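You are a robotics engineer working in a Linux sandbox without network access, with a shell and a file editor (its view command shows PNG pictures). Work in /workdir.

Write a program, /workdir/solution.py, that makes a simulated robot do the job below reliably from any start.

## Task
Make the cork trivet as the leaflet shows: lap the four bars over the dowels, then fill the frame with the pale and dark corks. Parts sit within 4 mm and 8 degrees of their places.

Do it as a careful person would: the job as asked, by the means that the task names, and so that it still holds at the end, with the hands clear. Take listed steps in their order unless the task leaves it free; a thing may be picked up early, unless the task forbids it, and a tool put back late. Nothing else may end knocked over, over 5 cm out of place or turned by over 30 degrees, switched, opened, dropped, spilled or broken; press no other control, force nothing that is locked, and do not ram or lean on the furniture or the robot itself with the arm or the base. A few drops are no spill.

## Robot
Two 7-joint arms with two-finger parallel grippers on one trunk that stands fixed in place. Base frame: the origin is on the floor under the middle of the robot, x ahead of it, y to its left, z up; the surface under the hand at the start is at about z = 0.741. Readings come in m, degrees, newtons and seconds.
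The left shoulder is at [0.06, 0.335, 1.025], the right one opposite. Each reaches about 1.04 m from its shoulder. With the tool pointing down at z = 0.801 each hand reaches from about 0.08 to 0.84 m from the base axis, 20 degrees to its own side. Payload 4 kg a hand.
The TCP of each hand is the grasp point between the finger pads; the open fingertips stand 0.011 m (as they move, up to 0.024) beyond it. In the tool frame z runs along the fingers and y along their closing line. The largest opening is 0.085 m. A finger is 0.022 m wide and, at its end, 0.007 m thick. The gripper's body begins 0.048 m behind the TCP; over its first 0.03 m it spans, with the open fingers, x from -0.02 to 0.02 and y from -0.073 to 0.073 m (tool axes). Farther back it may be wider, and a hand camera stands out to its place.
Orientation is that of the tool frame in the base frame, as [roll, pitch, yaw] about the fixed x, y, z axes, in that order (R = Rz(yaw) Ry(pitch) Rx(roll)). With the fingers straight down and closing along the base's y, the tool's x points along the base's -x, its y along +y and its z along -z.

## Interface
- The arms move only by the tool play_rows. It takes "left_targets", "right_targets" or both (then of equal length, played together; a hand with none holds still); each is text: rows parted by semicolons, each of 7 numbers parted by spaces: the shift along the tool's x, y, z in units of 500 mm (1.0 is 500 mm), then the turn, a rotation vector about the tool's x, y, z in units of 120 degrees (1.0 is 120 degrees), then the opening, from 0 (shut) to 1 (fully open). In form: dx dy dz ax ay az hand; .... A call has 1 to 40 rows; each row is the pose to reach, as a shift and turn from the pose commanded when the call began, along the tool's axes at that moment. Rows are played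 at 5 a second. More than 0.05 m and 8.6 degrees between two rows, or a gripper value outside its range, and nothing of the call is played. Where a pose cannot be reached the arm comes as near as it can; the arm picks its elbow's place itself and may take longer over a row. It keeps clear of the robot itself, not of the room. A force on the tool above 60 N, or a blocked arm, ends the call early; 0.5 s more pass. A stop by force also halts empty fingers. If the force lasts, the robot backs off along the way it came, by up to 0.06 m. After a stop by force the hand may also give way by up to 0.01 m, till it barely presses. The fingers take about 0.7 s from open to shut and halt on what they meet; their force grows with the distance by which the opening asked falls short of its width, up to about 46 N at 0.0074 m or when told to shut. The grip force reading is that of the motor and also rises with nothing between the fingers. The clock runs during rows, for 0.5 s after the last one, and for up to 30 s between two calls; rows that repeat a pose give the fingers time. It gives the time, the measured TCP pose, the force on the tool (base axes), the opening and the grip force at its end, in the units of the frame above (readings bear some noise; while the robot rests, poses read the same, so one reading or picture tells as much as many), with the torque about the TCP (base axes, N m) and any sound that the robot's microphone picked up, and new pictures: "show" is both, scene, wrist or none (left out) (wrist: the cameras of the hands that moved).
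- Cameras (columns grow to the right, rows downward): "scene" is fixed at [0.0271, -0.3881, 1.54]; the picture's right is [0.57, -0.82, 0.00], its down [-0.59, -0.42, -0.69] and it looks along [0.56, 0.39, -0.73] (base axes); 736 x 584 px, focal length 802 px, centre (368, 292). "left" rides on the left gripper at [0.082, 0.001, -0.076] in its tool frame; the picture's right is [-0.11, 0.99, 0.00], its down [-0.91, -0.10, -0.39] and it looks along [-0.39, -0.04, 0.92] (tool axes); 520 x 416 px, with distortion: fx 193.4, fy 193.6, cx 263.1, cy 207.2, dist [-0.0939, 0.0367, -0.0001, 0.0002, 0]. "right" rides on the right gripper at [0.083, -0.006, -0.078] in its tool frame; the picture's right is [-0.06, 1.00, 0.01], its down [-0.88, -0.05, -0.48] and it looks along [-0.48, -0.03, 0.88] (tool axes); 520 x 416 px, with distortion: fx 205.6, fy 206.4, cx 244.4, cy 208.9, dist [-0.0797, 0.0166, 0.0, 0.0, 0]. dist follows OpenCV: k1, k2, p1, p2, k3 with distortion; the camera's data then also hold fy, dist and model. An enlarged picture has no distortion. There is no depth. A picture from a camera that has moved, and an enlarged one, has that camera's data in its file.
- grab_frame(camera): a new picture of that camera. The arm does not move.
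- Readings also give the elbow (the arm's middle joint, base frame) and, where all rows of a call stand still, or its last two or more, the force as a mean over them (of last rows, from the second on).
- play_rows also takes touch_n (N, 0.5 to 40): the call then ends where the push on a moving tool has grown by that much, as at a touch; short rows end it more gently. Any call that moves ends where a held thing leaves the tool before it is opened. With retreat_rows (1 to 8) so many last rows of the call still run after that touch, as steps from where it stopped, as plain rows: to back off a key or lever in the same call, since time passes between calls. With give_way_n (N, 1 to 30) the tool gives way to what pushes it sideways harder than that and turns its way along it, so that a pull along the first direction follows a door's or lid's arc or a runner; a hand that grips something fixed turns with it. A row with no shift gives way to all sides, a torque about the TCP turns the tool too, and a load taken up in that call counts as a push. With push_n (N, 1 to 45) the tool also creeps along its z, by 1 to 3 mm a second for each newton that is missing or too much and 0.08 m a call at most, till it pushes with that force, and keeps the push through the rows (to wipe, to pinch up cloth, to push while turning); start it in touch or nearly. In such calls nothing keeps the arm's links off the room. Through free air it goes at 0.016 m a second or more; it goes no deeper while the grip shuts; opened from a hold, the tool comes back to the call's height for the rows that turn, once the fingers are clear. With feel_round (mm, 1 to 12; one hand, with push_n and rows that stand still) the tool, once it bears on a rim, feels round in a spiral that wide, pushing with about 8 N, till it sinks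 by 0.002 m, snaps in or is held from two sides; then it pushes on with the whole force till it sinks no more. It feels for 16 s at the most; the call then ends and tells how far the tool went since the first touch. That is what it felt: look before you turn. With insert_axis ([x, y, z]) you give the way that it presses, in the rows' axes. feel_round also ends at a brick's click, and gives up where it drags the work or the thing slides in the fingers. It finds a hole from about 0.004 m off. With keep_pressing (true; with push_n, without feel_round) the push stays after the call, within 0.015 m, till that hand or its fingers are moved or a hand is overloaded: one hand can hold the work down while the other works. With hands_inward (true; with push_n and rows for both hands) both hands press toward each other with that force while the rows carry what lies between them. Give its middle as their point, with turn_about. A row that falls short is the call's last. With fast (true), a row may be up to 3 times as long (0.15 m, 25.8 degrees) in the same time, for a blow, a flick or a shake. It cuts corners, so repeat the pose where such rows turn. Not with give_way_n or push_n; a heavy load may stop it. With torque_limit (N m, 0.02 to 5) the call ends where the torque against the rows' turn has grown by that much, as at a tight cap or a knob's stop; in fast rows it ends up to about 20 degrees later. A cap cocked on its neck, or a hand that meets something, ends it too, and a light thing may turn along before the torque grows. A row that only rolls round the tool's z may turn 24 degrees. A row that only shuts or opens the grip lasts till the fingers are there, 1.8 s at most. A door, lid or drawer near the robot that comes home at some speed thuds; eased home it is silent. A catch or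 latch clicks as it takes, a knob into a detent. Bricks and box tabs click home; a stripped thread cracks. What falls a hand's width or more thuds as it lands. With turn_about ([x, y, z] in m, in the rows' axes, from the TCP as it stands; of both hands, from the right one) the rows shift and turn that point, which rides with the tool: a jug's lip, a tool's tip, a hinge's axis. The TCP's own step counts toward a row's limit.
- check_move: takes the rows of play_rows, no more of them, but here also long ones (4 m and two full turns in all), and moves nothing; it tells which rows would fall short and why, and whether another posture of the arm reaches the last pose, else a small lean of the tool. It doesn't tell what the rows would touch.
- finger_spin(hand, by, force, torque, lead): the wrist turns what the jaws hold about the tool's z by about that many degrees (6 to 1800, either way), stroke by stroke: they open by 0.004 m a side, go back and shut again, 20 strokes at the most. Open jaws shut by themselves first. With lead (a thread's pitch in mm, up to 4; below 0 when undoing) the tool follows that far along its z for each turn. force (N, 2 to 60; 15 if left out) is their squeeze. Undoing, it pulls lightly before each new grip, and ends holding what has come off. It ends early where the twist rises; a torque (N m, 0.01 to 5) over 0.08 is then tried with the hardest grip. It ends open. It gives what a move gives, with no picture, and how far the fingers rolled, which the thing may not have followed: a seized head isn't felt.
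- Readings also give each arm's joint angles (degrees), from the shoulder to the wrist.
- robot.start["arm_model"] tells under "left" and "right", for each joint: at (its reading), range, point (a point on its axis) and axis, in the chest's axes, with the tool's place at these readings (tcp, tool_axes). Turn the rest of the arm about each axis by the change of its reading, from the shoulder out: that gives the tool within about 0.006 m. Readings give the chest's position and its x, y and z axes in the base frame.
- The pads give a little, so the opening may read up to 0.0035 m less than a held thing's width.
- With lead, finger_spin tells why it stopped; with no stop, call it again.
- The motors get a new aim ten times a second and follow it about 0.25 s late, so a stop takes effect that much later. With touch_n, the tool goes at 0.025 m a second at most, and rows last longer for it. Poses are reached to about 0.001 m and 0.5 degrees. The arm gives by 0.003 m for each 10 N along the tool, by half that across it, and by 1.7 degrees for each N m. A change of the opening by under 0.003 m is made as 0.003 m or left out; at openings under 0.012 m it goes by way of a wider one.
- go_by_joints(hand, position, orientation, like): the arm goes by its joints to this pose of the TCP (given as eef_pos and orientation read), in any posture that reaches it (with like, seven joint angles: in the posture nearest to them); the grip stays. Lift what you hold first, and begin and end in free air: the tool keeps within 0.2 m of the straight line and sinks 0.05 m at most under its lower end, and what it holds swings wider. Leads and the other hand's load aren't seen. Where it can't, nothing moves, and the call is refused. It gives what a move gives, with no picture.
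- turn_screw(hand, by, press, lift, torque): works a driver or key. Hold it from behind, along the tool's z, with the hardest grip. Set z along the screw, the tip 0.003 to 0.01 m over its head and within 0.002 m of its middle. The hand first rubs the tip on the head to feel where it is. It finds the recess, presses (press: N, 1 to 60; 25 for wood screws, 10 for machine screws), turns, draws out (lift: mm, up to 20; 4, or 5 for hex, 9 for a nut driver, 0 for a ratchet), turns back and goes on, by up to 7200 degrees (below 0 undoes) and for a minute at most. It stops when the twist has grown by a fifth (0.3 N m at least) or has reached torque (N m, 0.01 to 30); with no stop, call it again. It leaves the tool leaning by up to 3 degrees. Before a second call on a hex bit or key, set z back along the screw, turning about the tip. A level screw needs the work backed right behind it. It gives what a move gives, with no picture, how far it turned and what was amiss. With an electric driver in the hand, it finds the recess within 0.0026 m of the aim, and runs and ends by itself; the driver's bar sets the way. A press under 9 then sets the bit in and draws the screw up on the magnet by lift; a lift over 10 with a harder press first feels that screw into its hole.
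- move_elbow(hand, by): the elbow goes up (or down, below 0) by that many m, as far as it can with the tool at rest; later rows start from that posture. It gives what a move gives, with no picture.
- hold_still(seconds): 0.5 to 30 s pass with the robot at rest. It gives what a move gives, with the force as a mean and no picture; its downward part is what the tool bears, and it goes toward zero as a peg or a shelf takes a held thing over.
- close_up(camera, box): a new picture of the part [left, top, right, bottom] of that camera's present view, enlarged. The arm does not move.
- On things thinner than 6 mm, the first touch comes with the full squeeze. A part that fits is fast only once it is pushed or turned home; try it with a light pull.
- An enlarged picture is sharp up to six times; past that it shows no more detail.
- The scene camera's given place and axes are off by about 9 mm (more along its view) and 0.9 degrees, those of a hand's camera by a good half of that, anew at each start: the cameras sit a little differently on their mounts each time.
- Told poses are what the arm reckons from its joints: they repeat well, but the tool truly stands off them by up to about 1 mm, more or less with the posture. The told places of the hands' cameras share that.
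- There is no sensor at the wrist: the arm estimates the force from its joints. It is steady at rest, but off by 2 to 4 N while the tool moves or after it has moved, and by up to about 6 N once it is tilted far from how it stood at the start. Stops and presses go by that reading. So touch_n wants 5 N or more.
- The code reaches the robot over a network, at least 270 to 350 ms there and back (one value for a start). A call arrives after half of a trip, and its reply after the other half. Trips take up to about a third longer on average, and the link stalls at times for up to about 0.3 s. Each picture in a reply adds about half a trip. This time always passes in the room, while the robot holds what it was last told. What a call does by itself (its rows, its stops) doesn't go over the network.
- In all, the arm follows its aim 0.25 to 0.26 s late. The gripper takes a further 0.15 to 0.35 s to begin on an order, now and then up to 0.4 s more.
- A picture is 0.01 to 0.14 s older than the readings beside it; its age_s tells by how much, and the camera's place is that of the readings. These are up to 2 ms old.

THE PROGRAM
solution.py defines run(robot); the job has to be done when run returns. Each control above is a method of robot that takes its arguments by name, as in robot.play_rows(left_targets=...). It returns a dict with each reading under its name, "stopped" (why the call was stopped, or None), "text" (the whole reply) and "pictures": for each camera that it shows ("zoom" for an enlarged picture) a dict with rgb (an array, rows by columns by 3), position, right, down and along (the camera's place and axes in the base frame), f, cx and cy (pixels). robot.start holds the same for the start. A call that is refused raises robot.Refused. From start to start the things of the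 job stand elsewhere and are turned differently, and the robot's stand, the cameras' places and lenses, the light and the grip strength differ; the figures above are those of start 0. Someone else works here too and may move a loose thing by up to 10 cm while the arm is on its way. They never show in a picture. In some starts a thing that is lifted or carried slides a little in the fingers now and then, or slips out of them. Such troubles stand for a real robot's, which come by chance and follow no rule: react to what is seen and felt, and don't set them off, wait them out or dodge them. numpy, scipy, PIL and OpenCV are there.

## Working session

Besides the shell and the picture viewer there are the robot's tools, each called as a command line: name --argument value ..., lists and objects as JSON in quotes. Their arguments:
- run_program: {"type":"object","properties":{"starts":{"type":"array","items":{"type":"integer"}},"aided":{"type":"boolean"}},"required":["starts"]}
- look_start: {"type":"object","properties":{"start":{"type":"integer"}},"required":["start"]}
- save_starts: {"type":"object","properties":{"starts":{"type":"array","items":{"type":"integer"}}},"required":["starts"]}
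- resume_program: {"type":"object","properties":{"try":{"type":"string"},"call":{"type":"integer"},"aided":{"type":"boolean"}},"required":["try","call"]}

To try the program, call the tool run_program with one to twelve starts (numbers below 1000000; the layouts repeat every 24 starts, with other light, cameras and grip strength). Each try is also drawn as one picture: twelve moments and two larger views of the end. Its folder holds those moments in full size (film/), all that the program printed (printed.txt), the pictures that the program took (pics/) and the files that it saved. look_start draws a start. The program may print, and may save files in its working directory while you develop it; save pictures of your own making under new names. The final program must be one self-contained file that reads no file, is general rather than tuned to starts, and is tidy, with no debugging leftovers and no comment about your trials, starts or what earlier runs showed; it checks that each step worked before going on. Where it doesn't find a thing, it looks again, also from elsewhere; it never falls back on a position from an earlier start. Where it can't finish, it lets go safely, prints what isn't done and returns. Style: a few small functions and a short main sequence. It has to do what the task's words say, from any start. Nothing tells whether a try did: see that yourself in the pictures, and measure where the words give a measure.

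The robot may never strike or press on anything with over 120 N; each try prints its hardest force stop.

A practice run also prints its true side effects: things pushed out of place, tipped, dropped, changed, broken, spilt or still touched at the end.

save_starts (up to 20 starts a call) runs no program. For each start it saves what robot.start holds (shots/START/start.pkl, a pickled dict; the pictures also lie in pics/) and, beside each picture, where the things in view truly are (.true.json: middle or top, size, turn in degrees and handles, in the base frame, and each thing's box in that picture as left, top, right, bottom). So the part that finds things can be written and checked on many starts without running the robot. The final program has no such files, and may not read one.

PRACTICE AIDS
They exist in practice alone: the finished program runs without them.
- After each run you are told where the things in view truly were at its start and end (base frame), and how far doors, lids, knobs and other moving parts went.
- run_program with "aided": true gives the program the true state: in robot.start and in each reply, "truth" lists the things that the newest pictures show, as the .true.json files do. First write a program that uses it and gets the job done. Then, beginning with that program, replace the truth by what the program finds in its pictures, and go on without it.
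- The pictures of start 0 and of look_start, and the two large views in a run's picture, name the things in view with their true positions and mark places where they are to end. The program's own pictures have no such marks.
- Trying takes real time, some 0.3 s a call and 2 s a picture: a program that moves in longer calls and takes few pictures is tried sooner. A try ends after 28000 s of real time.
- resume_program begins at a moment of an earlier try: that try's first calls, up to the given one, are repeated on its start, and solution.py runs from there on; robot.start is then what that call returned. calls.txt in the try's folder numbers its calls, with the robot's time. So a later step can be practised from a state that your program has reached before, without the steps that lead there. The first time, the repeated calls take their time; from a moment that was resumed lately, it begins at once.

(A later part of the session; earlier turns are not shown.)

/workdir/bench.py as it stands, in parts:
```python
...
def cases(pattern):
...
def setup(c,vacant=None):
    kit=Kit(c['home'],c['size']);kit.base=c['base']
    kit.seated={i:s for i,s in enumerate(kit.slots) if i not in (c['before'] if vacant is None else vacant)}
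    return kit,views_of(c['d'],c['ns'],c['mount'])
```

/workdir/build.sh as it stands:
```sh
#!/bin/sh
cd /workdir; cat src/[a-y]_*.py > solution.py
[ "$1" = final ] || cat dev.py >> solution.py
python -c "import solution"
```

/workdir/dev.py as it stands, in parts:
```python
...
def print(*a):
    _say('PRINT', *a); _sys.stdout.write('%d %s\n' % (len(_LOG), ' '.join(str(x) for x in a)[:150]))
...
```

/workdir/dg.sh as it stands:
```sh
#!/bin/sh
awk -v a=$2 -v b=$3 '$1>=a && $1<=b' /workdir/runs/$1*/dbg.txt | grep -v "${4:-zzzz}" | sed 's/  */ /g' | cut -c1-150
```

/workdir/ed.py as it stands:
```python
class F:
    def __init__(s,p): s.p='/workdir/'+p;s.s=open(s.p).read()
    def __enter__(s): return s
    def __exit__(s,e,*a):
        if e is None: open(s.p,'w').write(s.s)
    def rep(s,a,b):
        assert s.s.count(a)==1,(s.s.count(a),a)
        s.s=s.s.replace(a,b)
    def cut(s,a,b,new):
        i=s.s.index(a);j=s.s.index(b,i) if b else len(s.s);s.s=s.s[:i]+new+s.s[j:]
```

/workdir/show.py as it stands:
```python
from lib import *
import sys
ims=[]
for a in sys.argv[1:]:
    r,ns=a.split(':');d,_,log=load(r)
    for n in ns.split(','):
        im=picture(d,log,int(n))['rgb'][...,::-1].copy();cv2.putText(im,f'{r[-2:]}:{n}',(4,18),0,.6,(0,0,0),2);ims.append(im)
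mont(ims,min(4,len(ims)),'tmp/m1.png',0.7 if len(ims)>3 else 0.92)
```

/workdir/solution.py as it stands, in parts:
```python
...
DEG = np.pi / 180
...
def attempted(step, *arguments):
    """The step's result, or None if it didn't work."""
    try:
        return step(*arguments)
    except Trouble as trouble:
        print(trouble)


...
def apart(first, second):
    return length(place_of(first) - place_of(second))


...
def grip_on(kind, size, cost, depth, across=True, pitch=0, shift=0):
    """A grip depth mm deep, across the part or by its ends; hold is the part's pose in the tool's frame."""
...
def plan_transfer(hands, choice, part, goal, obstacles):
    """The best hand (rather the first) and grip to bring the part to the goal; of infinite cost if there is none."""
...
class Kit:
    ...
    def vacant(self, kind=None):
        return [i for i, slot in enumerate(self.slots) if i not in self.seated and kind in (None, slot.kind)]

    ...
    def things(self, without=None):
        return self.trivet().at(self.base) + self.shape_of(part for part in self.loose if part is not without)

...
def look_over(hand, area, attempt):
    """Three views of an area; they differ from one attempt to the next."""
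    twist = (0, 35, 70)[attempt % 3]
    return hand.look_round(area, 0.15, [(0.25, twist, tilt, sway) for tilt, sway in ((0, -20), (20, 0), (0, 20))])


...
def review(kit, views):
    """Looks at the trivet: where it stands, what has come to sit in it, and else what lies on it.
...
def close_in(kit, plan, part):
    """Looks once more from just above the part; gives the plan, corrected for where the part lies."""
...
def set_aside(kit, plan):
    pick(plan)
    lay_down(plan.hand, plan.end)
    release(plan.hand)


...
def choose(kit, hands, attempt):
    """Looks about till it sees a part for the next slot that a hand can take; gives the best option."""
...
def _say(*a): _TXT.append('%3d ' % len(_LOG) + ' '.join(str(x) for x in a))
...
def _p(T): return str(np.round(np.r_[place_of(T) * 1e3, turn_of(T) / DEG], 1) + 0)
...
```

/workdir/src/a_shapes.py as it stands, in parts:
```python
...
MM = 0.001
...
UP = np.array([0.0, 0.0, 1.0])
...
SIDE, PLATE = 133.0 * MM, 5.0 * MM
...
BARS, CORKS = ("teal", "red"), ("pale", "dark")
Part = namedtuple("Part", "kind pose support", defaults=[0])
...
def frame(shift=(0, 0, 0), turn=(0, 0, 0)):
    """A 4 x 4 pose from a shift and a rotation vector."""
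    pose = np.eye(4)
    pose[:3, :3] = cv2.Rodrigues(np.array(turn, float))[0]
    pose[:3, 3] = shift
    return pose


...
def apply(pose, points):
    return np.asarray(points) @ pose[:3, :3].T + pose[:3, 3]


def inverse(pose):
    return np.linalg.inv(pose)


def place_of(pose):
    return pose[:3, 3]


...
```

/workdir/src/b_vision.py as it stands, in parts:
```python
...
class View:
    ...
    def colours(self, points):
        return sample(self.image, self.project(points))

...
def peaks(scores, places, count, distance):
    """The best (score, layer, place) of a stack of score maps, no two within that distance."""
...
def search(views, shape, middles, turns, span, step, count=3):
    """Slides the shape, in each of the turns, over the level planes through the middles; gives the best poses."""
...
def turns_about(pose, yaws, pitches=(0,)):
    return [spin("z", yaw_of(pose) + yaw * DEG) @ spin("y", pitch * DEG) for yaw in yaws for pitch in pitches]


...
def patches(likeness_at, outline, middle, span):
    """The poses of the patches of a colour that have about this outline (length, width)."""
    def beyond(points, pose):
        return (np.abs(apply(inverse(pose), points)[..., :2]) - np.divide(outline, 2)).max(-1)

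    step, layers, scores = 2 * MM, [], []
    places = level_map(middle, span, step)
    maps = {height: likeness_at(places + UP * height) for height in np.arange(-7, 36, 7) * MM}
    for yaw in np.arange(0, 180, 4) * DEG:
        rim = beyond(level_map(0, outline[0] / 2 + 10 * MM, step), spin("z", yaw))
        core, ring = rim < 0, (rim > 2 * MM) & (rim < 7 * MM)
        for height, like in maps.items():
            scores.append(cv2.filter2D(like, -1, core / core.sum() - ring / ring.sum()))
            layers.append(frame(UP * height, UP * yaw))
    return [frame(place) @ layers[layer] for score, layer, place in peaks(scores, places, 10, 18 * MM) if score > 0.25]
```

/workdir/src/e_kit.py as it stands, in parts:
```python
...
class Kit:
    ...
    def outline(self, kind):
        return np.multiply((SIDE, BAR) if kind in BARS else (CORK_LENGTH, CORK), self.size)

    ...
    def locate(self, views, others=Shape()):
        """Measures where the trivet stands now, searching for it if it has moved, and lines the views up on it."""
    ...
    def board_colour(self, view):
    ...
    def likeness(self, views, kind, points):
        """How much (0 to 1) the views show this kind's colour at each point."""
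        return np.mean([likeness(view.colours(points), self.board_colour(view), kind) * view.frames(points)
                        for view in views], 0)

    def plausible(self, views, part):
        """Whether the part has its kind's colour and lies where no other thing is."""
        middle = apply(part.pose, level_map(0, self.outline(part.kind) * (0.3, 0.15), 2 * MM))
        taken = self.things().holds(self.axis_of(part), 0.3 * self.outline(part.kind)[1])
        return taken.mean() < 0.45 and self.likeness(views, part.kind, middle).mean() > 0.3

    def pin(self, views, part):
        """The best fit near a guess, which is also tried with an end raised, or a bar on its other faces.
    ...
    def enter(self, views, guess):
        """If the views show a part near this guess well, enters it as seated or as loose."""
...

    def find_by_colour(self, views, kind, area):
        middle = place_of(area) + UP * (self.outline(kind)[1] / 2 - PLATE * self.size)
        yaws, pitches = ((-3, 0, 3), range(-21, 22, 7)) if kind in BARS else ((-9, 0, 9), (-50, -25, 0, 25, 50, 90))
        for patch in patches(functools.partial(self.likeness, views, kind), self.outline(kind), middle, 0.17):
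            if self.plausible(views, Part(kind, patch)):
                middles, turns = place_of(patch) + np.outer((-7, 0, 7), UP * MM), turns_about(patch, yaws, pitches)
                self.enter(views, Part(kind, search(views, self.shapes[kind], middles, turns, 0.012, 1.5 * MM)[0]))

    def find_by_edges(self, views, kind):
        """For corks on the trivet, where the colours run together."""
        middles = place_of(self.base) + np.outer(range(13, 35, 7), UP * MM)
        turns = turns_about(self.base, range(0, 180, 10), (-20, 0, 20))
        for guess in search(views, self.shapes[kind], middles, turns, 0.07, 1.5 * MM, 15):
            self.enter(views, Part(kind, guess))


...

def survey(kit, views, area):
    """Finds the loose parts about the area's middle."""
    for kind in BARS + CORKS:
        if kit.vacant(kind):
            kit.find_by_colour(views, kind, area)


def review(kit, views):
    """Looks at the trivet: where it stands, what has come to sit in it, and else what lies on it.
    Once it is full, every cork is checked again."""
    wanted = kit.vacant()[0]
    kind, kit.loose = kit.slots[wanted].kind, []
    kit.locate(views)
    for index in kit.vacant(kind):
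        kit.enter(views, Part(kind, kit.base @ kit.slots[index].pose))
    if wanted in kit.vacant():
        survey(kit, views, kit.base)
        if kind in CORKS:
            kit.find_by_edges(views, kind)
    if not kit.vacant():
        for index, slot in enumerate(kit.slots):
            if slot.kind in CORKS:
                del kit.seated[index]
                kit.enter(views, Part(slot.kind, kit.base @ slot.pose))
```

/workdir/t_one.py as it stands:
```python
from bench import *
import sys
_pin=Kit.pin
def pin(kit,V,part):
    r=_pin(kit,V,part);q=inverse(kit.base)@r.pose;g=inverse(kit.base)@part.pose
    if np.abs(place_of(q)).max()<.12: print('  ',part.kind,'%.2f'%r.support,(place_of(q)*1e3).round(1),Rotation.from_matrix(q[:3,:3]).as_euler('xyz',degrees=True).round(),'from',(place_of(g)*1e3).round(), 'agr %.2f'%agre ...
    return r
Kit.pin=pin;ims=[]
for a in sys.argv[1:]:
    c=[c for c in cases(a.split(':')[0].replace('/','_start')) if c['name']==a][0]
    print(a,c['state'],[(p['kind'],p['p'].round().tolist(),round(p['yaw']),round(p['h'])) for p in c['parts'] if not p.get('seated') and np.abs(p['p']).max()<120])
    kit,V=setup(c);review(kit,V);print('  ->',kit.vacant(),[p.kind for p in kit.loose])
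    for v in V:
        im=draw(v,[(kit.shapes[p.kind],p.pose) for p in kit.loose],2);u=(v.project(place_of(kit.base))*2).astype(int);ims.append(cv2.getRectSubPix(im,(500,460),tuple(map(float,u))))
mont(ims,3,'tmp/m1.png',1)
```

run_program --starts '[120,122,126]' --aided true

```text
start 120: the program crashed; ended at 111 s after 49 calls; force stops 0; side effects: none; picture: runs/022_start120/film.png
truly, at the start (base frame, m): trivet base middle [0.614, -0.06, 0.759], turned -101.0 degrees; teal frame bar middle [0.571, 0.13, 0.756], turned -116.0 degrees; teal frame bar middle [0.734, 0.118, 0.756], turned 76.0 degrees; red frame bar middle [0.626, 0.133, 0.756], turned 67.0 degrees; red frame bar middle [0.688, 0.123, 0.756], turned -114.0 degrees; pale cork middle [0.505, -0.172, 0.759], turned -101.0 degrees; pale cork middle [0.488, -0.259, 0.759], turned 79.0 degrees; dark cork middle [0.675, -0.204, 0.759], turned 79.0 degrees; dark cork middle [0.602, -0.281, 0.759], turned 79.0 degrees; pale cork middle [0.618, -0.194, 0.759], turned -101.0 degrees; pale cork middle [0.658, -0.292, 0.759], turned 79.0 degrees; dark cork middle [0.562, -0.183, 0.759], turned -101.0 degrees; dark cork middle [0.545, -0.27, 0.759], turned 79.0 degrees; towel middle [0.616, -0.485, 0.766], its own corners [[0.508, -0.473, 0.746], [0.591, -0.532, 0.746], [0.748, -0.457, 0.76], [0.646, -0.524, 0.799]], 18% lying open; project board middle [0.614, -0.06, 0.745], turned -101.0 degrees; steel tray middle [0.591, -0.507, 0.751], turned -98.0 degrees
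truly, at the end (base frame, m): trivet base middle [0.615, -0.06, 0.759], turned -101.0 degrees; teal frame bar middle [0.571, 0.13, 0.756], turned -116.0 degrees; teal frame bar middle [0.74, 0.142, 0.756], turned 76.0 degrees; red frame bar middle [0.626, 0.133, 0.756], turned 67.0 degrees; red frame bar middle [0.688, 0.123, 0.756], turned -114.0 degrees; pale cork middle [0.505, -0.172, 0.759], turned -101.0 degrees; pale cork middle [0.488, -0.259, 0.759], turned 79.0 degrees; dark cork middle [0.675, -0.204, 0.759], turned 79.0 degrees; dark cork middle [0.602, -0.281, 0.759], turned 79.0 degrees; pale cork middle [0.618, -0.194, 0.759], turned -101.0 degrees; pale cork middle [0.658, -0.292, 0.759], turned 79.0 degrees; dark cork middle [0.562, -0.183, 0.759], turned -101.0 degrees; dark cork middle [0.545, -0.27, 0.759], turned 79.0 degrees; trivet leaflet middle [0.9, -0.01, 0.869], turned -104.0 degrees; green poster colour jar middle [0.714, 0.266, 0.763], turned -76.0 degrees; project board middle [0.615, -0.06, 0.745], turned -101.0 degrees
Traceback (most recent call last):
  File "solution.py", line 1172, in run
    try: _run(_Rec(robot))
         ~~~~^^^^^^^^^^^^^
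  File "solution.py", line 1127, in run
    missing = assemble(kit, hands) if kit else BARS + CORKS
              ~~~~~~~~^^^^^^^^^^^^
  File "solution.py", line 1194, in assemble
    draws(hands, part, (90, 180, -45))
    ~~~~~^^^^^^^^^^^^^^^^^^^^^^^^^^^^^
  File "solution.py", line 1188, in draws
    attempted(lambda: draw_free(kit, close_in(kit, plan, part)))
    ~~~~~~~~~^^^^^^^^^^^^^^^^^^^^^^^^^^^^^^^^^^^^^^^^^^^^^^^^^^^
  File "solution.py", line 38, in attempted
    return step(*arguments)
  File "solution.py", line 1188, in <lambda>
    attempted(lambda: draw_free(kit, close_in(kit, plan, part)))
                                     ~~~~~~~~^^^^^^^^^^^^^^^^^
  File "solution.py", line 928, in close_in
    hand.opening = plan.grip.width + plan.play + 0.02
                   ^^^^^^^^^^^^^^^
AttributeError: 'NoneType' object has no attribute 'width'

start 122: the program ran to its end; ended at 524 s after 211 calls; force stops 0; side effects: none; picture: runs/022_start122/film.png
truly, at the start (base frame, m): trivet base middle [0.629, 0.05, 0.749], turned -89.0 degrees; teal frame bar middle [0.534, 0.232, 0.746], turned -89.0 degrees; teal frame bar middle [0.656, 0.234, 0.746], turned -89.0 degrees; red frame bar middle [0.595, 0.233, 0.746], turned -89.0 degrees; red frame bar middle [0.713, 0.216, 0.746], turned -87.0 degrees; pale cork middle [0.541, -0.083, 0.749], turned 91.0 degrees; pale cork middle [0.723, -0.079, 0.749], turned -90.0 degrees; dark cork middle [0.604, -0.171, 0.749], turned -89.0 degrees; dark cork middle [0.726, -0.168, 0.749], turned -89.0 degrees; pale cork middle [0.665, -0.169, 0.749], turned 91.0 degrees; pale cork middle [0.663, -0.08, 0.749], turned -89.0 degrees; dark cork middle [0.602, -0.081, 0.749], turned 91.0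 degrees; dark cork middle [0.543, -0.172, 0.749], turned 91.0 degrees; towel middle [0.685, -0.359, 0.758], its own corners [[0.556, -0.368, 0.736], [0.661, -0.406, 0.736], [0.795, -0.308, 0.741], [0.719, -0.389, 0.785]], 19% lying open; steel tray middle [0.657, -0.38, 0.741], turned -89.0 degrees; project board middle [0.629, 0.05, 0.736], turned -89.0 degrees
truly, at the end (base frame, m): trivet base middle [0.628, 0.05, 0.749], turned -89.0 degrees; teal frame bar middle [0.529, 0.235, 0.746], turned -89.0 degrees; teal frame bar middle [0.656, 0.234, 0.746], turned -89.0 degrees; red frame bar middle [0.595, 0.233, 0.746], turned -89.0 degrees; red frame bar middle [0.713, 0.216, 0.746], turned -87.0 degrees; pale cork middle [0.541, -0.083, 0.749], turned 91.0 degrees; pale cork middle [0.669, 0.024, 0.755], turned -89.0 degrees; dark cork middle [0.604, -0.171, 0.749], turned -89.0 degrees; dark cork middle [0.726, -0.168, 0.749], turned -89.0 degrees; pale cork middle [0.665, -0.169, 0.749], turned 91.0 degrees; pale cork middle [0.531, 0.048, 0.762], turned -97.0 degrees; dark cork middle [0.602, -0.082, 0.749], turned 91.0 degrees; dark cork middle [0.543, -0.172, 0.749], turned 91.0 degrees; paint caddy middle [0.537, 0.522, 0.745], turned -84.0 degrees; green poster colour jar middle [0.66, 0.385, 0.756], turned -104.0 degrees; purple poster colour jar middle [0.652, 0.457, 0.756], turned -112.0 degrees
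160 the pale part is not where I saw it
211 The trivet is complete.

start 126: the program crashed; ended at 455 s after 174 calls; force stops 0; side effects: none; picture: runs/022_start126/film.png
truly, at the start (base frame, m): trivet base middle [0.586, 0.082, 0.754], turned -97.0 degrees; teal frame bar middle [0.504, 0.288, 0.75], turned 90.0 degrees; teal frame bar middle [0.645, 0.269, 0.75], turned -105.0 degrees; red frame bar middle [0.565, 0.268, 0.75], turned 78.0 degrees; red frame bar middle [0.707, 0.23, 0.75], turned -80.0 degrees; pale cork middle [0.477, -0.034, 0.754], turned -97.0 degrees; pale cork middle [0.528, -0.127, 0.754], turned -97.0 degrees; dark cork middle [0.661, -0.056, 0.754], turned -97.0 degrees; dark cork middle [0.59, -0.135, 0.754], turned 79.0 degrees; pale cork middle [0.6, -0.049, 0.754], turned -97.0 degrees; pale cork middle [0.651, -0.142, 0.754], turned -97.0 degrees; dark cork middle [0.538, -0.041, 0.754], turned -97.0 degrees; dark cork middle [0.466, -0.12, 0.754], turned -97.0 degrees; towel middle [0.66, -0.349, 0.763], its own corners [[0.531, -0.359, 0.741], [0.637, -0.396, 0.741], [0.768, -0.297, 0.741], [0.704, -0.375, 0.793]], 18% lying open; project board middle [0.586, 0.082, 0.74], turned -97.0 degrees; steel tray middle [0.632, -0.37, 0.747], turned -89.0 degrees
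truly, at the end (base frame, m): trivet base middle [0.586, 0.082, 0.754], turned -97.0 degrees; teal frame bar middle [0.493, 0.303, 0.75], turned 90.0 degrees; teal frame bar middle [0.645, 0.269, 0.75], turned -105.0 degrees; red frame bar middle [0.565, 0.268, 0.75], turned 78.0 degrees; red frame bar middle [0.707, 0.229, 0.75], turned -80.0 degrees; pale cork middle [0.477, -0.034, 0.754], turned -97.0 degrees; pale cork middle [0.479, 0.069, 0.753], turned -98.0 degrees; dark cork middle [0.661, -0.056, 0.754], turned -97.0 degrees; dark cork middle [0.59, -0.135, 0.753], turned 80.0 degrees; pale cork middle [0.6, -0.049, 0.754], turned -97.0 degrees; pale cork middle [0.651, -0.143, 0.754], turned -97.0 degrees; dark cork middle [0.539, -0.041, 0.754], turned -97.0 degrees; dark cork middle [0.467, -0.12, 0.754], turned -97.0 degrees; project board middle [0.586, 0.082, 0.74], turned -97.0 degrees; paint caddy middle [0.465, 0.537, 0.748], turned -46.0 degrees; green poster colour jar middle [0.635, 0.396, 0.758], turned -111.0 degrees
Traceback (most recent call last):
  File "solution.py", line 1172, in run
    try: _run(_Rec(robot))
         ~~~~^^^^^^^^^^^^^
  File "solution.py", line 1127, in run
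    missing = assemble(kit, hands) if kit else BARS + CORKS
              ~~~~~~~~^^^^^^^^^^^^
  File "solution.py", line 1203, in assemble
    set_aside(kit, close_in(kit, plan, part))
                   ~~~~~~~~^^^^^^^^^^^^^^^^^
  File "solution.py", line 934, in close_in
    raise Trouble(f"the {part.kind} part is not where I saw it")
<run_path>.Trouble: the pale part is not where I saw it
```

```bash
cd /workdir && export OMP_NUM_THREADS=1 && python ev.py 022
```

```text
022_start120 49 calls in place 0/12 max 0.0 mm 0 deg cal [('142.1', '0.80'), ('142.1', '0.88')] reviews 0 cpu []
     49 DROP draw teal 90 face 0 [ 1. 24.  0.] 0
    AttributeError: 'NoneType' object has no attribute 'width'
022_start122 211 calls in place 1/12 max 1.3 mm 0 deg cal [('139.7', '0.88'), ('139.6', '0.87')] reviews 2 cpu ['112']
     49 DROP draw teal 90 face 0 [ 1. 22.  1.] 0
     63 DROP draw teal 180 face 0 [-24.  -1.  -0.] 0
     77 DROP draw teal -45 face 0 [ 18. -17.  -0.] 0
     98 DROP draw pale -90 face 0 [ -1. -16.   0.] 1
    130 DROP draw pale 0 face 0 [13. -0.  1.] 0
    144 DROP draw pale 180 face 0 [-13.   0.  -1.] 0
    158 DROP draw pale 90 face 0 [ 2. 21. -0.] 0
    160 PRINT the pale part is not where I saw it
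    166 DROP draw pale -45 face 0 [ -9. -29.   0.] -2
    184 DROP state [0, 1, 2, 3, 4, 5, 6, 7] []
    210 DROP state [1, 2, 3, 4, 5, 6, 7] []
022_start126 174 calls in place 0/12 max 0.0 mm 0 deg cal [('141.4', '0.88'), ('141.5', '0.88')] reviews 0 cpu []
     49 DROP draw teal 90 face 0 [-0. 24.  0.] 0
     63 DROP draw teal 180 face 0 [-24.  -0.   0.] 0
     77 DROP draw teal -45 face 0 [ 12. -11.   0.] 0
     98 DROP draw pale -90 face 0 [  1. -22.  -0.] 1
    130 DROP draw pale 0 face 0 [-1. -4.  0.] 2
    144 DROP draw pale 180 face 0 [-11.  -0.  -0.] 0
    158 DROP draw pale 90 face 0 [-2. 20. -0.] 0
    172 DROP draw pale -45 face 0 [ 14. -12.   0.] -2
```

```bash
cd /workdir && export OMP_NUM_THREADS=1 && ./dg.sh 022_start122 158 160 'pin.*dark'; ./dg.sh 022_start122 184 184 'locate\|dark'; ./dg.sh 022_start126 172 175 'pin.*dark'; python show.py 022_start122:160,180,182,184 022_start126:172,174
```

```text
158 pin <enter> pale 0.75 [-94. 20.9 5. 0.3 -0.3 89.7]
158 pin <enter> pale 0.68 [ -90.7 -130.8 4.5 -1.1 1.1 89.2]
158 pin <enter> pale 0.27 [-118.1 -136.4 -12.3 20.7 -18.8 94.1]
158 survey <find> pale pale dark
158 DROP draw pale 90 face 0 [ 2. 21. -0.] 0
160 best_fit <close_in> 0.12 d[ 0.9 1.2 0. 0. 0. -0.3]
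160 PRINT the pale part is not where I saw it
184 pin <enter> pale 0.15 [ 40.8 -27.1 10.8 0.2 0.2 -89.7]
184 pin <enter> pale 0.06 [ 12.5 -28.8 9.3 0.4 0.4 -90.3]
184 pin <enter> pale 0.09 [-40.5 21.3 7.8 1.3 -1.3 90.2]
184 pin <enter> pale 0.05 [-13.5 28. 8.2 0.2 -0.2 90.1]
184 pin <enter> pale 0.71 [ 91.2 -131.3 4.6 -1.8 1.8 87.4]
184 pin <enter> pale 0.75 [ -90.9 -130.8 5.2 -1. 1. 90.4]
184 pin <enter> pale 0.07 [25.4 13.5 9. 0. -0.2 0.3]
184 pin <enter> pale 0.24 [-31.1 -17.2 22.6 -2.6 31.3 9.5]
184 pin <enter> pale 0.05 [ 17.6 11.7 12. -26.9 2.5 168.6]
184 pin <enter> pale 0.04 [-33.8 -13.3 10.4 -0.7 17.2 -4.5]
184 pin <enter> pale 0.04 [ 7.7 26.8 36.2 -0.4 -14.4 2.2]
184 pin <enter> pale 0.05 [ 10.9 -27.4 11.9 14.2 -11.8 98.6]
184 pin <enter> pale 0.04 [ 11.3 -34.9 11.1 -11.7 14.1 79.9]
184 pin <enter> pale 0.04 [ 16.2 25.7 29.3 -0.3 -22.5 1.5]
184 pin <enter> pale 0.16 [-37.4 -16.2 21.2 0.6 -5.7 -1.7]
184 pin <enter> pale 0.05 [ 6.9 -30.2 18.6 -15.3 17. 74.7]
184 DROP state [0, 1, 2, 3, 4, 5, 6, 7] []
172 pin <enter> pale 0.74 [-97.7 3.6 5.1 0.7 -0.7 90.4]
172 pin <enter> pale 0.71 [ 30.4 -128.3 4.5 -1.2 1.4 88.3]
172 pin <enter> pale 0.73 [ -93.6 -127.8 5.7 -1. 0.9 90.1]
172 survey <find> pale pale pale dark
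172 DROP draw pale -45 face 0 [ 14. -12. 0.] -2
174 best_fit <close_in> 0.15 d[ 6.6 0.1 0. 0. -0.1 0.2]
174 Traceback (most recent call last):
```

View /workdir/tmp/m1.png

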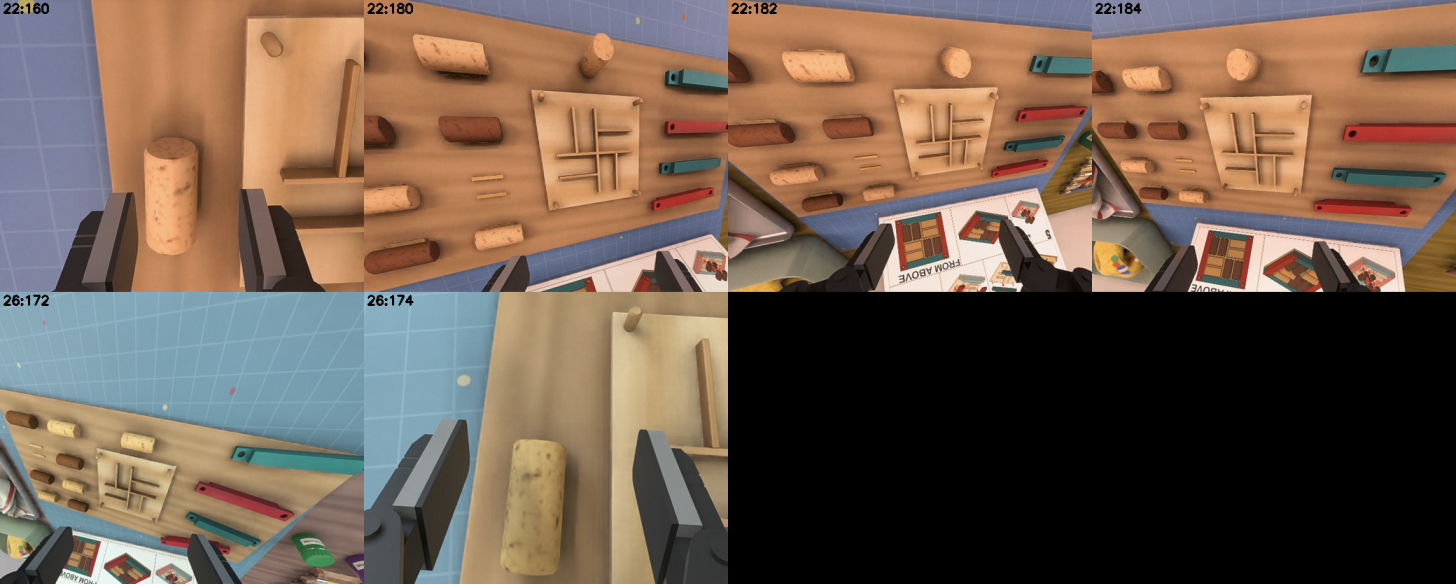

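```bash
cd /workdir && export OMP_NUM_THREADS=1 && cat > t_stand.py <<'EOF'
from bench import *
for c in cases('022_start122'):
    kit,V=setup(c,range(12));kit.locate(V)
    area=kit.base;kind='pale'
    middle = place_of(area) + UP * (kit.outline(kind)[1] / 2 - PLATE * kit.size)
    for p in patches(functools.partial(kit.likeness,V,kind),kit.outline(kind),middle,0.17): print(place_of(inverse(kit.base)@p)*1e3,kit.plausible(V,Part(kind,p)))
    top=apply(kit.base,[[(-0.097,0,z) for z in (0.043,0.03,0.02,0.01)]])
    for v in V:
        col=v.colours(top)[0];l=np.log((col+8)/(kit.board_colour(v)+8));print(np.c_[l[:,1],l[:,0]-l[:,1],l[:,1]-l[:,2]].round(2).tolist(),likeness(col,kit.board,kind))
    r=kit.pin(V,Part(kind,kit.base@frame((-0.097,0,0.019),(0,np.pi/2,0))));print(r.support,place_of(inverse(kit.base)@r.pose)*1e3)
EOF
python t_stand.py | sed 's/0000[0-9]*//g;s/9999[0-9]*//g'
```

```text
[  86.96 -132.05   13.41] True
[ -93.13 -133.87    6.41] True
[ 100.68 -144.38   -0.59] True
[ 14.97 -44.36  -0.59] False
[-58.68 -28.65  -0.59] False
[31.34 57.29 -0.6 ] False
[-27.34 -57.38  -0.59] False
[-57.98   1.35  -0.59] False
[-57.33  29.34  -0.6 ] False
[ 44.97 -45.06  -0.59] False
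[[0.37, -0.05, 0.00], [0.37, -0.05, 0.0], [-0.00, 0.02, 0.07], [-0.09, 0.03, 0.09]] [1. 1. 0. 0.]
[[0.5, -0.12, -0.00], [0.5, -0.11, -0.00], [0.47, -0.10, -0.00], [0.5, -0.12, -0.01]] [1. 1. 1. 1.]
[[0.44, -0.09, -0.00], [0.43, -0.07, -0.0], [0.41, -0.05, -0.00], [0.4, -0.05, 0.0]] [1. 1. 1. 1.]
0.6540460488340486 [-98.73  -0.44  17.51]
[ -91.06 -133.97    6.41] True
[ 37.45 -24.86  27.4 ] True
[-27.31 -57.4   -0.59] False
[31.31 57.3  -0.6 ] False
[ 15.   -44.35  -0.6 ] False
[-28.68  58.67  -0.59] False
[-58.67 -28.68  -0.59] False
[  2.68 -58.08  -0.6 ] False
[-57.35  29.31  -0.59] False
[-58.03  -0.68  -0.59] False
[[0.36, -0.03, -0.0], [0.36, -0.03, -0.0], [-0.05, 0.03, 0.07], [-0.11, 0.05, 0.1]] [1. 1. 0. 0.]
[[0.41, -0.1, -0.02], [0.43, -0.1, -0.01], [0.43, -0.1, -0.01], [0.41, -0.09, -0.01]] [1. 1. 1. 1.]
[[0.4, -0.07, -0.01], [0.37, -0.05, -0.00], [0.34, -0.05, -0.01], [0.11, 0.0, 0.01]] [1.   1.   1.   0.46]
0.6991422545166025 [-97.38  -0.57  17.65]
```

```bash
cd /workdir && export OMP_NUM_THREADS=1 && sed -i 's/peaks(scores, places, 10, 18 \* MM)/peaks(scores, places, 24, 18 * MM)/' src/b_vision.py && python t_stand.py | grep -n True; python t_one.py 022/122:184 022/122:210 | grep -v ' 0\.[0-3]. \['
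```

```text
1:[  86.96 -132.05   13.41] True
2:[ -93.13 -133.87    6.41] True
3:[ 100.68 -144.38   -0.59] True
11:[  75.29 -117.78   27.41] True
19:[ -91.55 -151.92   -0.59] True
22:[ -62.4  -102.58   -0.59] True
29:[ -91.06 -133.97    6.41] True
30:[ 37.45 -24.86  27.4 ] True
39:[ -91.61 -157.96   -0.59] True
47:[ -88.66 -116.02   27.41] True
51:[-107.88    6.45   34.41] True
52:[17.04 45.63 13.4 ] True
022/122:184 ------------ [('pale', [-98.0, -0.0, 19.0], 98, 49)]
  -> [0, 1, 2, 3, 4, 5, 6, 7, 8, 9, 10, 11] ['teal', 'teal', 'red', 'red', 'pale', 'pale', 'dark']
022/122:210 ----S------- [('pale', [-97.0, -0.0, 19.0], 82, 49)]
   teal 0.50 [ 31.2 117.1   3.3] [88.  0. 90.] from [ 30. 117.   3.] agr 0.55
   pale 0.41 [ 40.  -16.3  15.4] [-0. 27. 77.] from [ 39. -26.  20.] agr 0.67
   pale 0.69 [-97.4  -0.6  17.9] [-153.   90.    3.] from [-98.  -1.  27.] agr 0.93
  -> [0, 1, 2, 3, 4, 5, 6, 7] ['red', 'red', 'pale', 'pale']
```

```bash
cd /workdir && export OMP_NUM_THREADS=1 && python - <<'EOF'
from ed import F
with F('src/b_vision.py') as f:
    f.rep('peaks(scores, places, 24, 18 * MM)','peaks(scores, places, 14, 18 * MM)')
with F('src/e_kit.py') as f:
    f.cut('    def find_by_colour(','    def find_by_edges','''    def find_by_colour(self, views, kind, area, outline, pitches):
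        middle = place_of(area) + UP * (outline[1] / 2 - PLATE * self.size)
        yaws = (-3, 0, 3) if kind in BARS else (-9, 0, 9)
        for patch in patches(functools.partial(self.likeness, views, kind), outline, middle, 0.17):
            if self.plausible(views, Part(kind, patch)):
                middles, turns = place_of(patch) + np.outer((-7, 0, 7), UP * MM), turns_about(patch, yaws, pitches)
                self.enter(views, Part(kind, search(views, self.shapes[kind], middles, turns, 0.012, 1.5 * MM)[0]))

''')
    f.cut('def survey(','def review','''def survey(kit, views, area):
    """Finds the loose parts about the area's middle; a cork may also stand on its end."""
    for kind in filter(kit.vacant, BARS + CORKS):
        pitches = range(-21, 22, 7) if kind in BARS else range(-50, 51, 25)
        kit.find_by_colour(views, kind, area, kit.outline(kind), pitches)
        if kind in CORKS:
            kit.find_by_colour(views, kind, area, kit.outline(kind)[[1, 1]], (70, 90, 110))


''')
EOF
time python t_one.py 022/122:184 022/122:210 | grep -v ' 0\.[0-3]. \['
```

```text
022/122:184 ------------ [('pale', [-98.0, -0.0, 19.0], 98, 49)]
   pale 0.64 [-98.7  -0.4  17.6] [ 2. 90.  9.] from [-98.   2.  27.] agr 0.75
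  -> [0, 1, 2, 3, 4, 5, 6, 7, 8, 9, 10, 11] ['teal', 'teal', 'red', 'red', 'pale', 'pale', 'pale', 'dark']
022/122:210 ----S------- [('pale', [-97.0, -0.0, 19.0], 82, 49)]
   teal 0.50 [ 31.2 117.1   3.3] [88.  0. 90.] from [ 30. 117.   3.] agr 0.55
   pale 0.41 [ 40.  -16.3  15.4] [-0. 27. 77.] from [ 39. -26.  20.] agr 0.67
   pale 0.65 [-97.3  -0.7  19.5] [33. 89. 41.] from [-98.  -1.  34.] agr 0.91
   pale 0.47 [ 53.8 -42.4   2.8] [ -1.  54. -11.] from [ 42. -40.  13.] agr 0.67
  -> [0, 1, 2, 3, 4, 5, 6, 7] ['red', 'red', 'pale', 'pale']
real	0m40.104s
user	0m39.648s
sys	0m0.444s
```

```bash
cd /workdir && export OMP_NUM_THREADS=1 && cat t_rev.py && cat > exp_stand.py <<'EOF'


def assemble(kit, hands):
    kit.slots = kit.slots[4:]; H = hands[::-1]
    aside = kit.base @ frame((-0.098, 0, kit.outline('pale')[1] / 2 - PLATE * kit.size), UP * 90 * DEG)
    for _ in range(3):
        plan, part, action = choose(kit, hands, 0)
        plan = plan_transfer(H, [grip_on('pale', kit.size, 0, 12, True, p, s) for p in (-45, 45) for s in (-8, 8)], part, aside @ frame(UP * 12.2 * MM * kit.size, (0, 90 * DEG, 0)), kit.room + kit.things(part))
        if attempted(lambda: set_aside(kit, close_in(kit, plan, part)) or 1): break
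    for k in range(4):
        review(kit, look_over(H[0], kit.base, k))
        _say('DROP state', kit.vacant(), [_p(inverse(aside) @ p.pose) + '%.2f' % p.support for p in kit.loose if apart(p.pose, aside) < 0.07])
        if 0 not in kit.vacant(): break
        attempted(move_part, kit, hands, k)
    return []
EOF
./build.sh; cat exp_stand.py >> solution.py; python -c "import solution"
```

```text
from bench import *
import sys
from multiprocessing import Pool
cv2.setNumThreads(1)
OUT=[];_pin=Kit.pin
def pin(kit,V,part):
    r=_pin(kit,V,part);q=inverse(kit.base)@r.pose
    e=min([(length(p['p']-place_of(q)*1e3),p.get('seated',False)) for p in C['parts'] if p['kind']==part.kind]+[(99,False)])
    OUT.append((C['name'],part.kind,*e,r.support,any(in_place(r,kit.base@s.pose) for s in kit.slots if s.kind==part.kind)));return r
Kit.pin=pin
def one(c):
    global C;C=c;OUT.clear()
    kit,V=setup(c);t=time.process_time();review(kit,V);o=[];kind=kit.slots[c['before'][0]].kind
    got=''.join('S' if i in kit.seated else '-' for i in range(12))
    if any((g=='S')!=(s=='S') for g,s,sl in zip(got,c['state'],kit.slots) if g=='S' or sl.kind==kind or len(c['before'])==1): o.append('SEATED %s true %s'%(got,c['state']))
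    L=[(p,place_of(inverse(kit.base)@p.pose)*1e3) for p in kit.loose]
    if c['before'][0] in kit.vacant():
        for p,q in L:
            e=min([length(t['p']-q) for t in c['parts'] if t['kind']==p.kind]+[99])
            if e>4.5 and np.abs(q).max()<140: o.append('ghost %s %.2f %s e%.0f'%(p.kind,p.support,q.round(),e))
        for t_ in c['parts']:
            if not t_.get('seated') and np.abs(t_['p']).max()<120 and min([length(t_['p']-q) for p,q in L]+[99])>4.5: o.append('missed %s %s h%.0f'%(t_['kind'],t_['p'].round(),t_['h']))
    if o: print(c['name'],kind,*o,flush=True)
    return list(OUT),time.process_time()-t
if __name__=='__main__':
    CS=[c for c in cases(sys.argv[1]) if len(sys.argv)<3 or any(a in c['name'] for a in sys.argv[2:])]
    R=Pool(2).map(one,CS,1);print(len(CS),'cases; cpu max',max(r[1] for r in R));R=sum((r[0] for r in R),[])
    for kind in BARS+CORKS:
        for n,f in (('seated',lambda r:r[2]<4.5 and r[3]),('loose',lambda r:r[2]<4.5 and not r[3]),('ghost in slot',lambda r:r[2]>=4.5 and r[5]),('ghost',lambda r:r[2]>=4.5 and not r[5])):
            x=[r[4] for r in R if r[1]==kind and f(r)]
            if x: print(kind,n,len(x),np.percentile(x,(0,5,50,95,100)).round(2))
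```

run_program --starts '[122,124,129]' --aided true

```text
start 122: the program ran to its end; ended at 229 s after 93 calls; force stops 0; side effects: none; picture: runs/023_start122/film.png
truly, at the start (base frame, m): trivet base middle [0.629, 0.05, 0.749], turned -89.0 degrees; teal frame bar middle [0.534, 0.232, 0.746], turned -89.0 degrees; teal frame bar middle [0.656, 0.234, 0.746], turned -89.0 degrees; red frame bar middle [0.595, 0.233, 0.746], turned -89.0 degrees; red frame bar middle [0.713, 0.216, 0.746], turned -87.0 degrees; pale cork middle [0.541, -0.083, 0.749], turned 91.0 degrees; pale cork middle [0.723, -0.079, 0.749], turned -90.0 degrees; dark cork middle [0.604, -0.171, 0.749], turned -89.0 degrees; dark cork middle [0.726, -0.168, 0.749], turned -89.0 degrees; pale cork middle [0.665, -0.169, 0.749], turned 91.0 degrees; pale cork middle [0.663, -0.08, 0.749], turned -89.0 degrees; dark cork middle [0.602, -0.081, 0.749], turned 91.0 degrees; dark cork middle [0.543, -0.172, 0.749], turned 91.0 degrees; towel middle [0.685, -0.359, 0.758], its own corners [[0.556, -0.368, 0.736], [0.661, -0.406, 0.736], [0.795, -0.308, 0.741], [0.719, -0.389, 0.785]], 19% lying open; steel tray middle [0.657, -0.38, 0.741], turned -89.0 degrees; project board middle [0.629, 0.05, 0.736], turned -89.0 degrees
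truly, at the end (base frame, m): trivet base middle [0.628, 0.049, 0.749], turned -89.0 degrees; teal frame bar middle [0.534, 0.229, 0.746], turned -89.0 degrees; teal frame bar middle [0.656, 0.232, 0.746], turned -89.0 degrees; red frame bar middle [0.595, 0.23, 0.746], turned -89.0 degrees; red frame bar middle [0.713, 0.213, 0.746], turned -87.0 degrees; pale cork middle [0.54, -0.082, 0.749], turned 91.0 degrees; pale cork middle [0.711, -0.104, 0.751], turned -112.0 degrees; dark cork middle [0.58, -0.169, 0.749], turned -88.0 degrees; dark cork middle [0.687, -0.168, 0.749], turned -90.0 degrees; pale cork middle [0.663, -0.171, 0.749], turned 90.0 degrees; pale cork middle [0.669, 0.024, 0.755], turned -89.0 degrees; dark cork middle [0.601, -0.083, 0.749], turned 92.0 degrees; dark cork middle [0.374, -0.156, 0.742], turned 84.0 degrees; paint caddy middle [0.537, 0.522, 0.745], turned -84.0 degrees; green poster colour jar middle [0.66, 0.385, 0.756], turned -104.0 degrees; purple poster colour jar middle [0.652, 0.457, 0.756], turned -112.0 degrees
93 The trivet is complete.

start 124: the program ran to its end; ended at 234 s after 93 calls; force stops 0; side effects: none; picture: runs/023_start124/film.png
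truly, at the start (base frame, m): trivet base middle [0.599, 0.078, 0.753], turned -87.0 degrees; teal frame bar middle [0.51, 0.265, 0.75], turned -108.0 degrees; teal frame bar middle [0.564, 0.277, 0.75], turned 92.0 degrees; red frame bar middle [0.604, 0.271, 0.75], turned -99.0 degrees; red frame bar middle [0.656, 0.271, 0.75], turned 79.0 degrees; pale cork middle [0.517, -0.061, 0.753], turned -87.0 degrees; pale cork middle [0.582, -0.139, 0.753], turned 87.0 degrees; dark cork middle [0.693, -0.052, 0.753], turned -87.0 degrees; dark cork middle [0.639, -0.147, 0.753], turned -87.0 degrees; pale cork middle [0.635, -0.055, 0.753], turned -87.0 degrees; pale cork middle [0.698, -0.144, 0.753], turned -87.0 degrees; dark cork middle [0.576, -0.058, 0.753], turned -87.0 degrees; dark cork middle [0.522, -0.153, 0.753], turned -87.0 degrees; project board middle [0.599, 0.078, 0.741], turned -87.0 degrees; towel middle [0.691, -0.338, 0.762], its own corners [[0.564, -0.358, 0.742], [0.675, -0.38, 0.742], [0.798, -0.274, 0.75], [0.756, -0.355, 0.769]], 21% lying open; steel tray middle [0.665, -0.367, 0.747], turned -86.0 degrees
truly, at the end (base frame, m): trivet base middle [0.599, 0.078, 0.753], turned -87.0 degrees; teal frame bar middle [0.51, 0.265, 0.75], turned -108.0 degrees; teal frame bar middle [0.564, 0.277, 0.75], turned 92.0 degrees; red frame bar middle [0.604, 0.271, 0.75], turned -99.0 degrees; red frame bar middle [0.656, 0.271, 0.75], turned 79.0 degrees; pale cork middle [0.517, -0.061, 0.753], turned -87.0 degrees; pale cork middle [0.581, -0.139, 0.753], turned 89.0 degrees; dark cork middle [0.693, -0.053, 0.753], turned -87.0 degrees; dark cork middle [0.639, -0.147, 0.753], turned -87.0 degrees; pale cork middle [0.634, -0.056,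 0.753], turned -87.0 degrees; pale cork middle [0.637, 0.055, 0.759], turned -87.0 degrees; dark cork middle [0.576, -0.058, 0.753], turned -87.0 degrees; dark cork middle [0.522, -0.153, 0.753], turned -87.0 degrees; paint caddy middle [0.51, 0.51, 0.75], turned -86.0 degrees; green poster colour jar middle [0.616, 0.431, 0.76], turned -89.0 degrees; black poster colour jar middle [0.592, 0.535, 0.76], turned -61.0 degrees
93 The trivet is complete.

start 129: the program ran to its end; ended at 313 s after 119 calls; force stops 0; side effects: none; picture: runs/023_start129/film.png
truly, at the start (base frame, m): trivet base middle [0.62, -0.028, 0.75], turned -86.0 degrees; teal frame bar middle [0.5, 0.15, 0.747], turned -83.0 degrees; teal frame bar middle [0.639, 0.131, 0.747], turned -103.0 degrees; red frame bar middle [0.588, 0.135, 0.747], turned 78.0 degrees; red frame bar middle [0.703, 0.132, 0.747], turned 88.0 degrees; pale cork middle [0.542, -0.157, 0.75], turned -86.0 degrees; pale cork middle [0.664, -0.231, 0.75], turned -86.0 degrees; dark cork middle [0.715, -0.133, 0.75], turned -83.0 degrees; dark cork middle [0.606, -0.236, 0.75], turned -86.0 degrees; pale cork middle [0.657, -0.148, 0.75], turned -86.0 degrees; pale cork middle [0.723, -0.227, 0.75], turned -87.0 degrees; dark cork middle [0.6, -0.152, 0.75], turned -86.0 degrees; dark cork middle [0.549, -0.24, 0.75], turned -87.0 degrees; project board middle [0.62, -0.028, 0.738], turned -86.0 degrees; green poster colour jar middle [0.63, 0.308, 0.756], turned -132.0 degrees; towel middle [0.62, -0.462, 0.759], its own corners [[0.5, -0.461, 0.739], [0.592, -0.511, 0.739], [0.748, -0.426, 0.764], [0.637, -0.497, 0.78]], 19% lying open
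truly, at the end (base frame, m): trivet base middle [0.618, -0.028, 0.75], turned -86.0 degrees; teal frame bar middle [0.5, 0.15, 0.747], turned -83.0 degrees; teal frame bar middle [0.639, 0.131, 0.747], turned -103.0 degrees; red frame bar middle [0.588, 0.135, 0.747], turned 78.0 degrees; red frame bar middle [0.703, 0.132, 0.747], turned 88.0 degrees; pale cork middle [0.542, -0.157, 0.75], turned -86.0 degrees; pale cork middle [0.664, -0.231, 0.75], turned -86.0 degrees; dark cork middle [0.714, -0.133, 0.75], turned -83.0 degrees; dark cork middle [0.606, -0.236, 0.75], turned -86.0 degrees; pale cork middle [0.812, -0.033, 0.744], turned -86.0 degrees; pale cork middle [0.656, -0.049, 0.756], turned -86.0 degrees; dark cork middle [0.6, -0.152, 0.75], turned -86.0 degrees; dark cork middle [0.549, -0.24, 0.75], turned -87.0 degrees; paint caddy middle [0.546, 0.418, 0.746], turned -111.0 degrees; towel middle [0.62, -0.462, 0.759], its own corners [[0.5, -0.461, 0.739], [0.592, -0.511, 0.739], [0.748, -0.426, 0.764], [0.637, -0.497, 0.78]], 19% lying open; green poster colour jar middle [0.63, 0.308, 0.756], turned -132.0 degrees
119 The trivet is complete.
```

```bash
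cd /workdir && export OMP_NUM_THREADS=1 && python ev.py 023
```

```text
023_start122 93 calls in place 1/12 max 2.0 mm 0 deg cal [('139.8', '0.88'), ('139.7', '0.87')] reviews 3 cpu ['48']
     54 DROP state [0, 1, 2, 3, 4, 5, 6, 7] ['[  0.5   0.5  11.1  69.8  68.3 -70.3]0.65']
     72 DROP state [0, 1, 2, 3, 4, 5, 6, 7] ['[-18.8   9.7  -1.    0.   -0.8  -5.6]0.81']
     92 DROP state [1, 2, 3, 4, 5, 6, 7] []
023_start124 93 calls in place 1/12 max 0.8 mm 0 deg cal [('125.4', '0.88'), ('125.7', '0.86')] reviews 3 cpu ['49']
     54 DROP state [0, 1, 2, 3, 4, 5, 6, 7] ['[ -1.8  -2.   10.3 -36.9  85.5  36.6]0.67']
     72 DROP state [0, 1, 2, 3, 4, 5, 6, 7] ['[-13.1 -17.7  -1.5  -0.1   0.8  19.2]0.84']
     92 DROP state [1, 2, 3, 4, 5, 6, 7] []
023_start129 119 calls in place 1/12 max 1.2 mm 0 deg cal [('125.2', '0.86'), ('124.9', '0.89')] reviews 4 cpu ['75']
     54 DROP state [0, 1, 2, 3, 4, 5, 6, 7] ['[  0.5   0.6  10.8 -29.3  86.8  27.3]0.67']
     72 DROP state [0, 1, 2, 3, 4, 5, 6, 7] ['[-18.4   4.6  -1.1   0.2   1.1  -8.9]0.83']
     92 DROP state [0, 1, 2, 3, 4, 5, 6, 7] []
    118 DROP state [1, 2, 3, 4, 5, 6, 7] []
```

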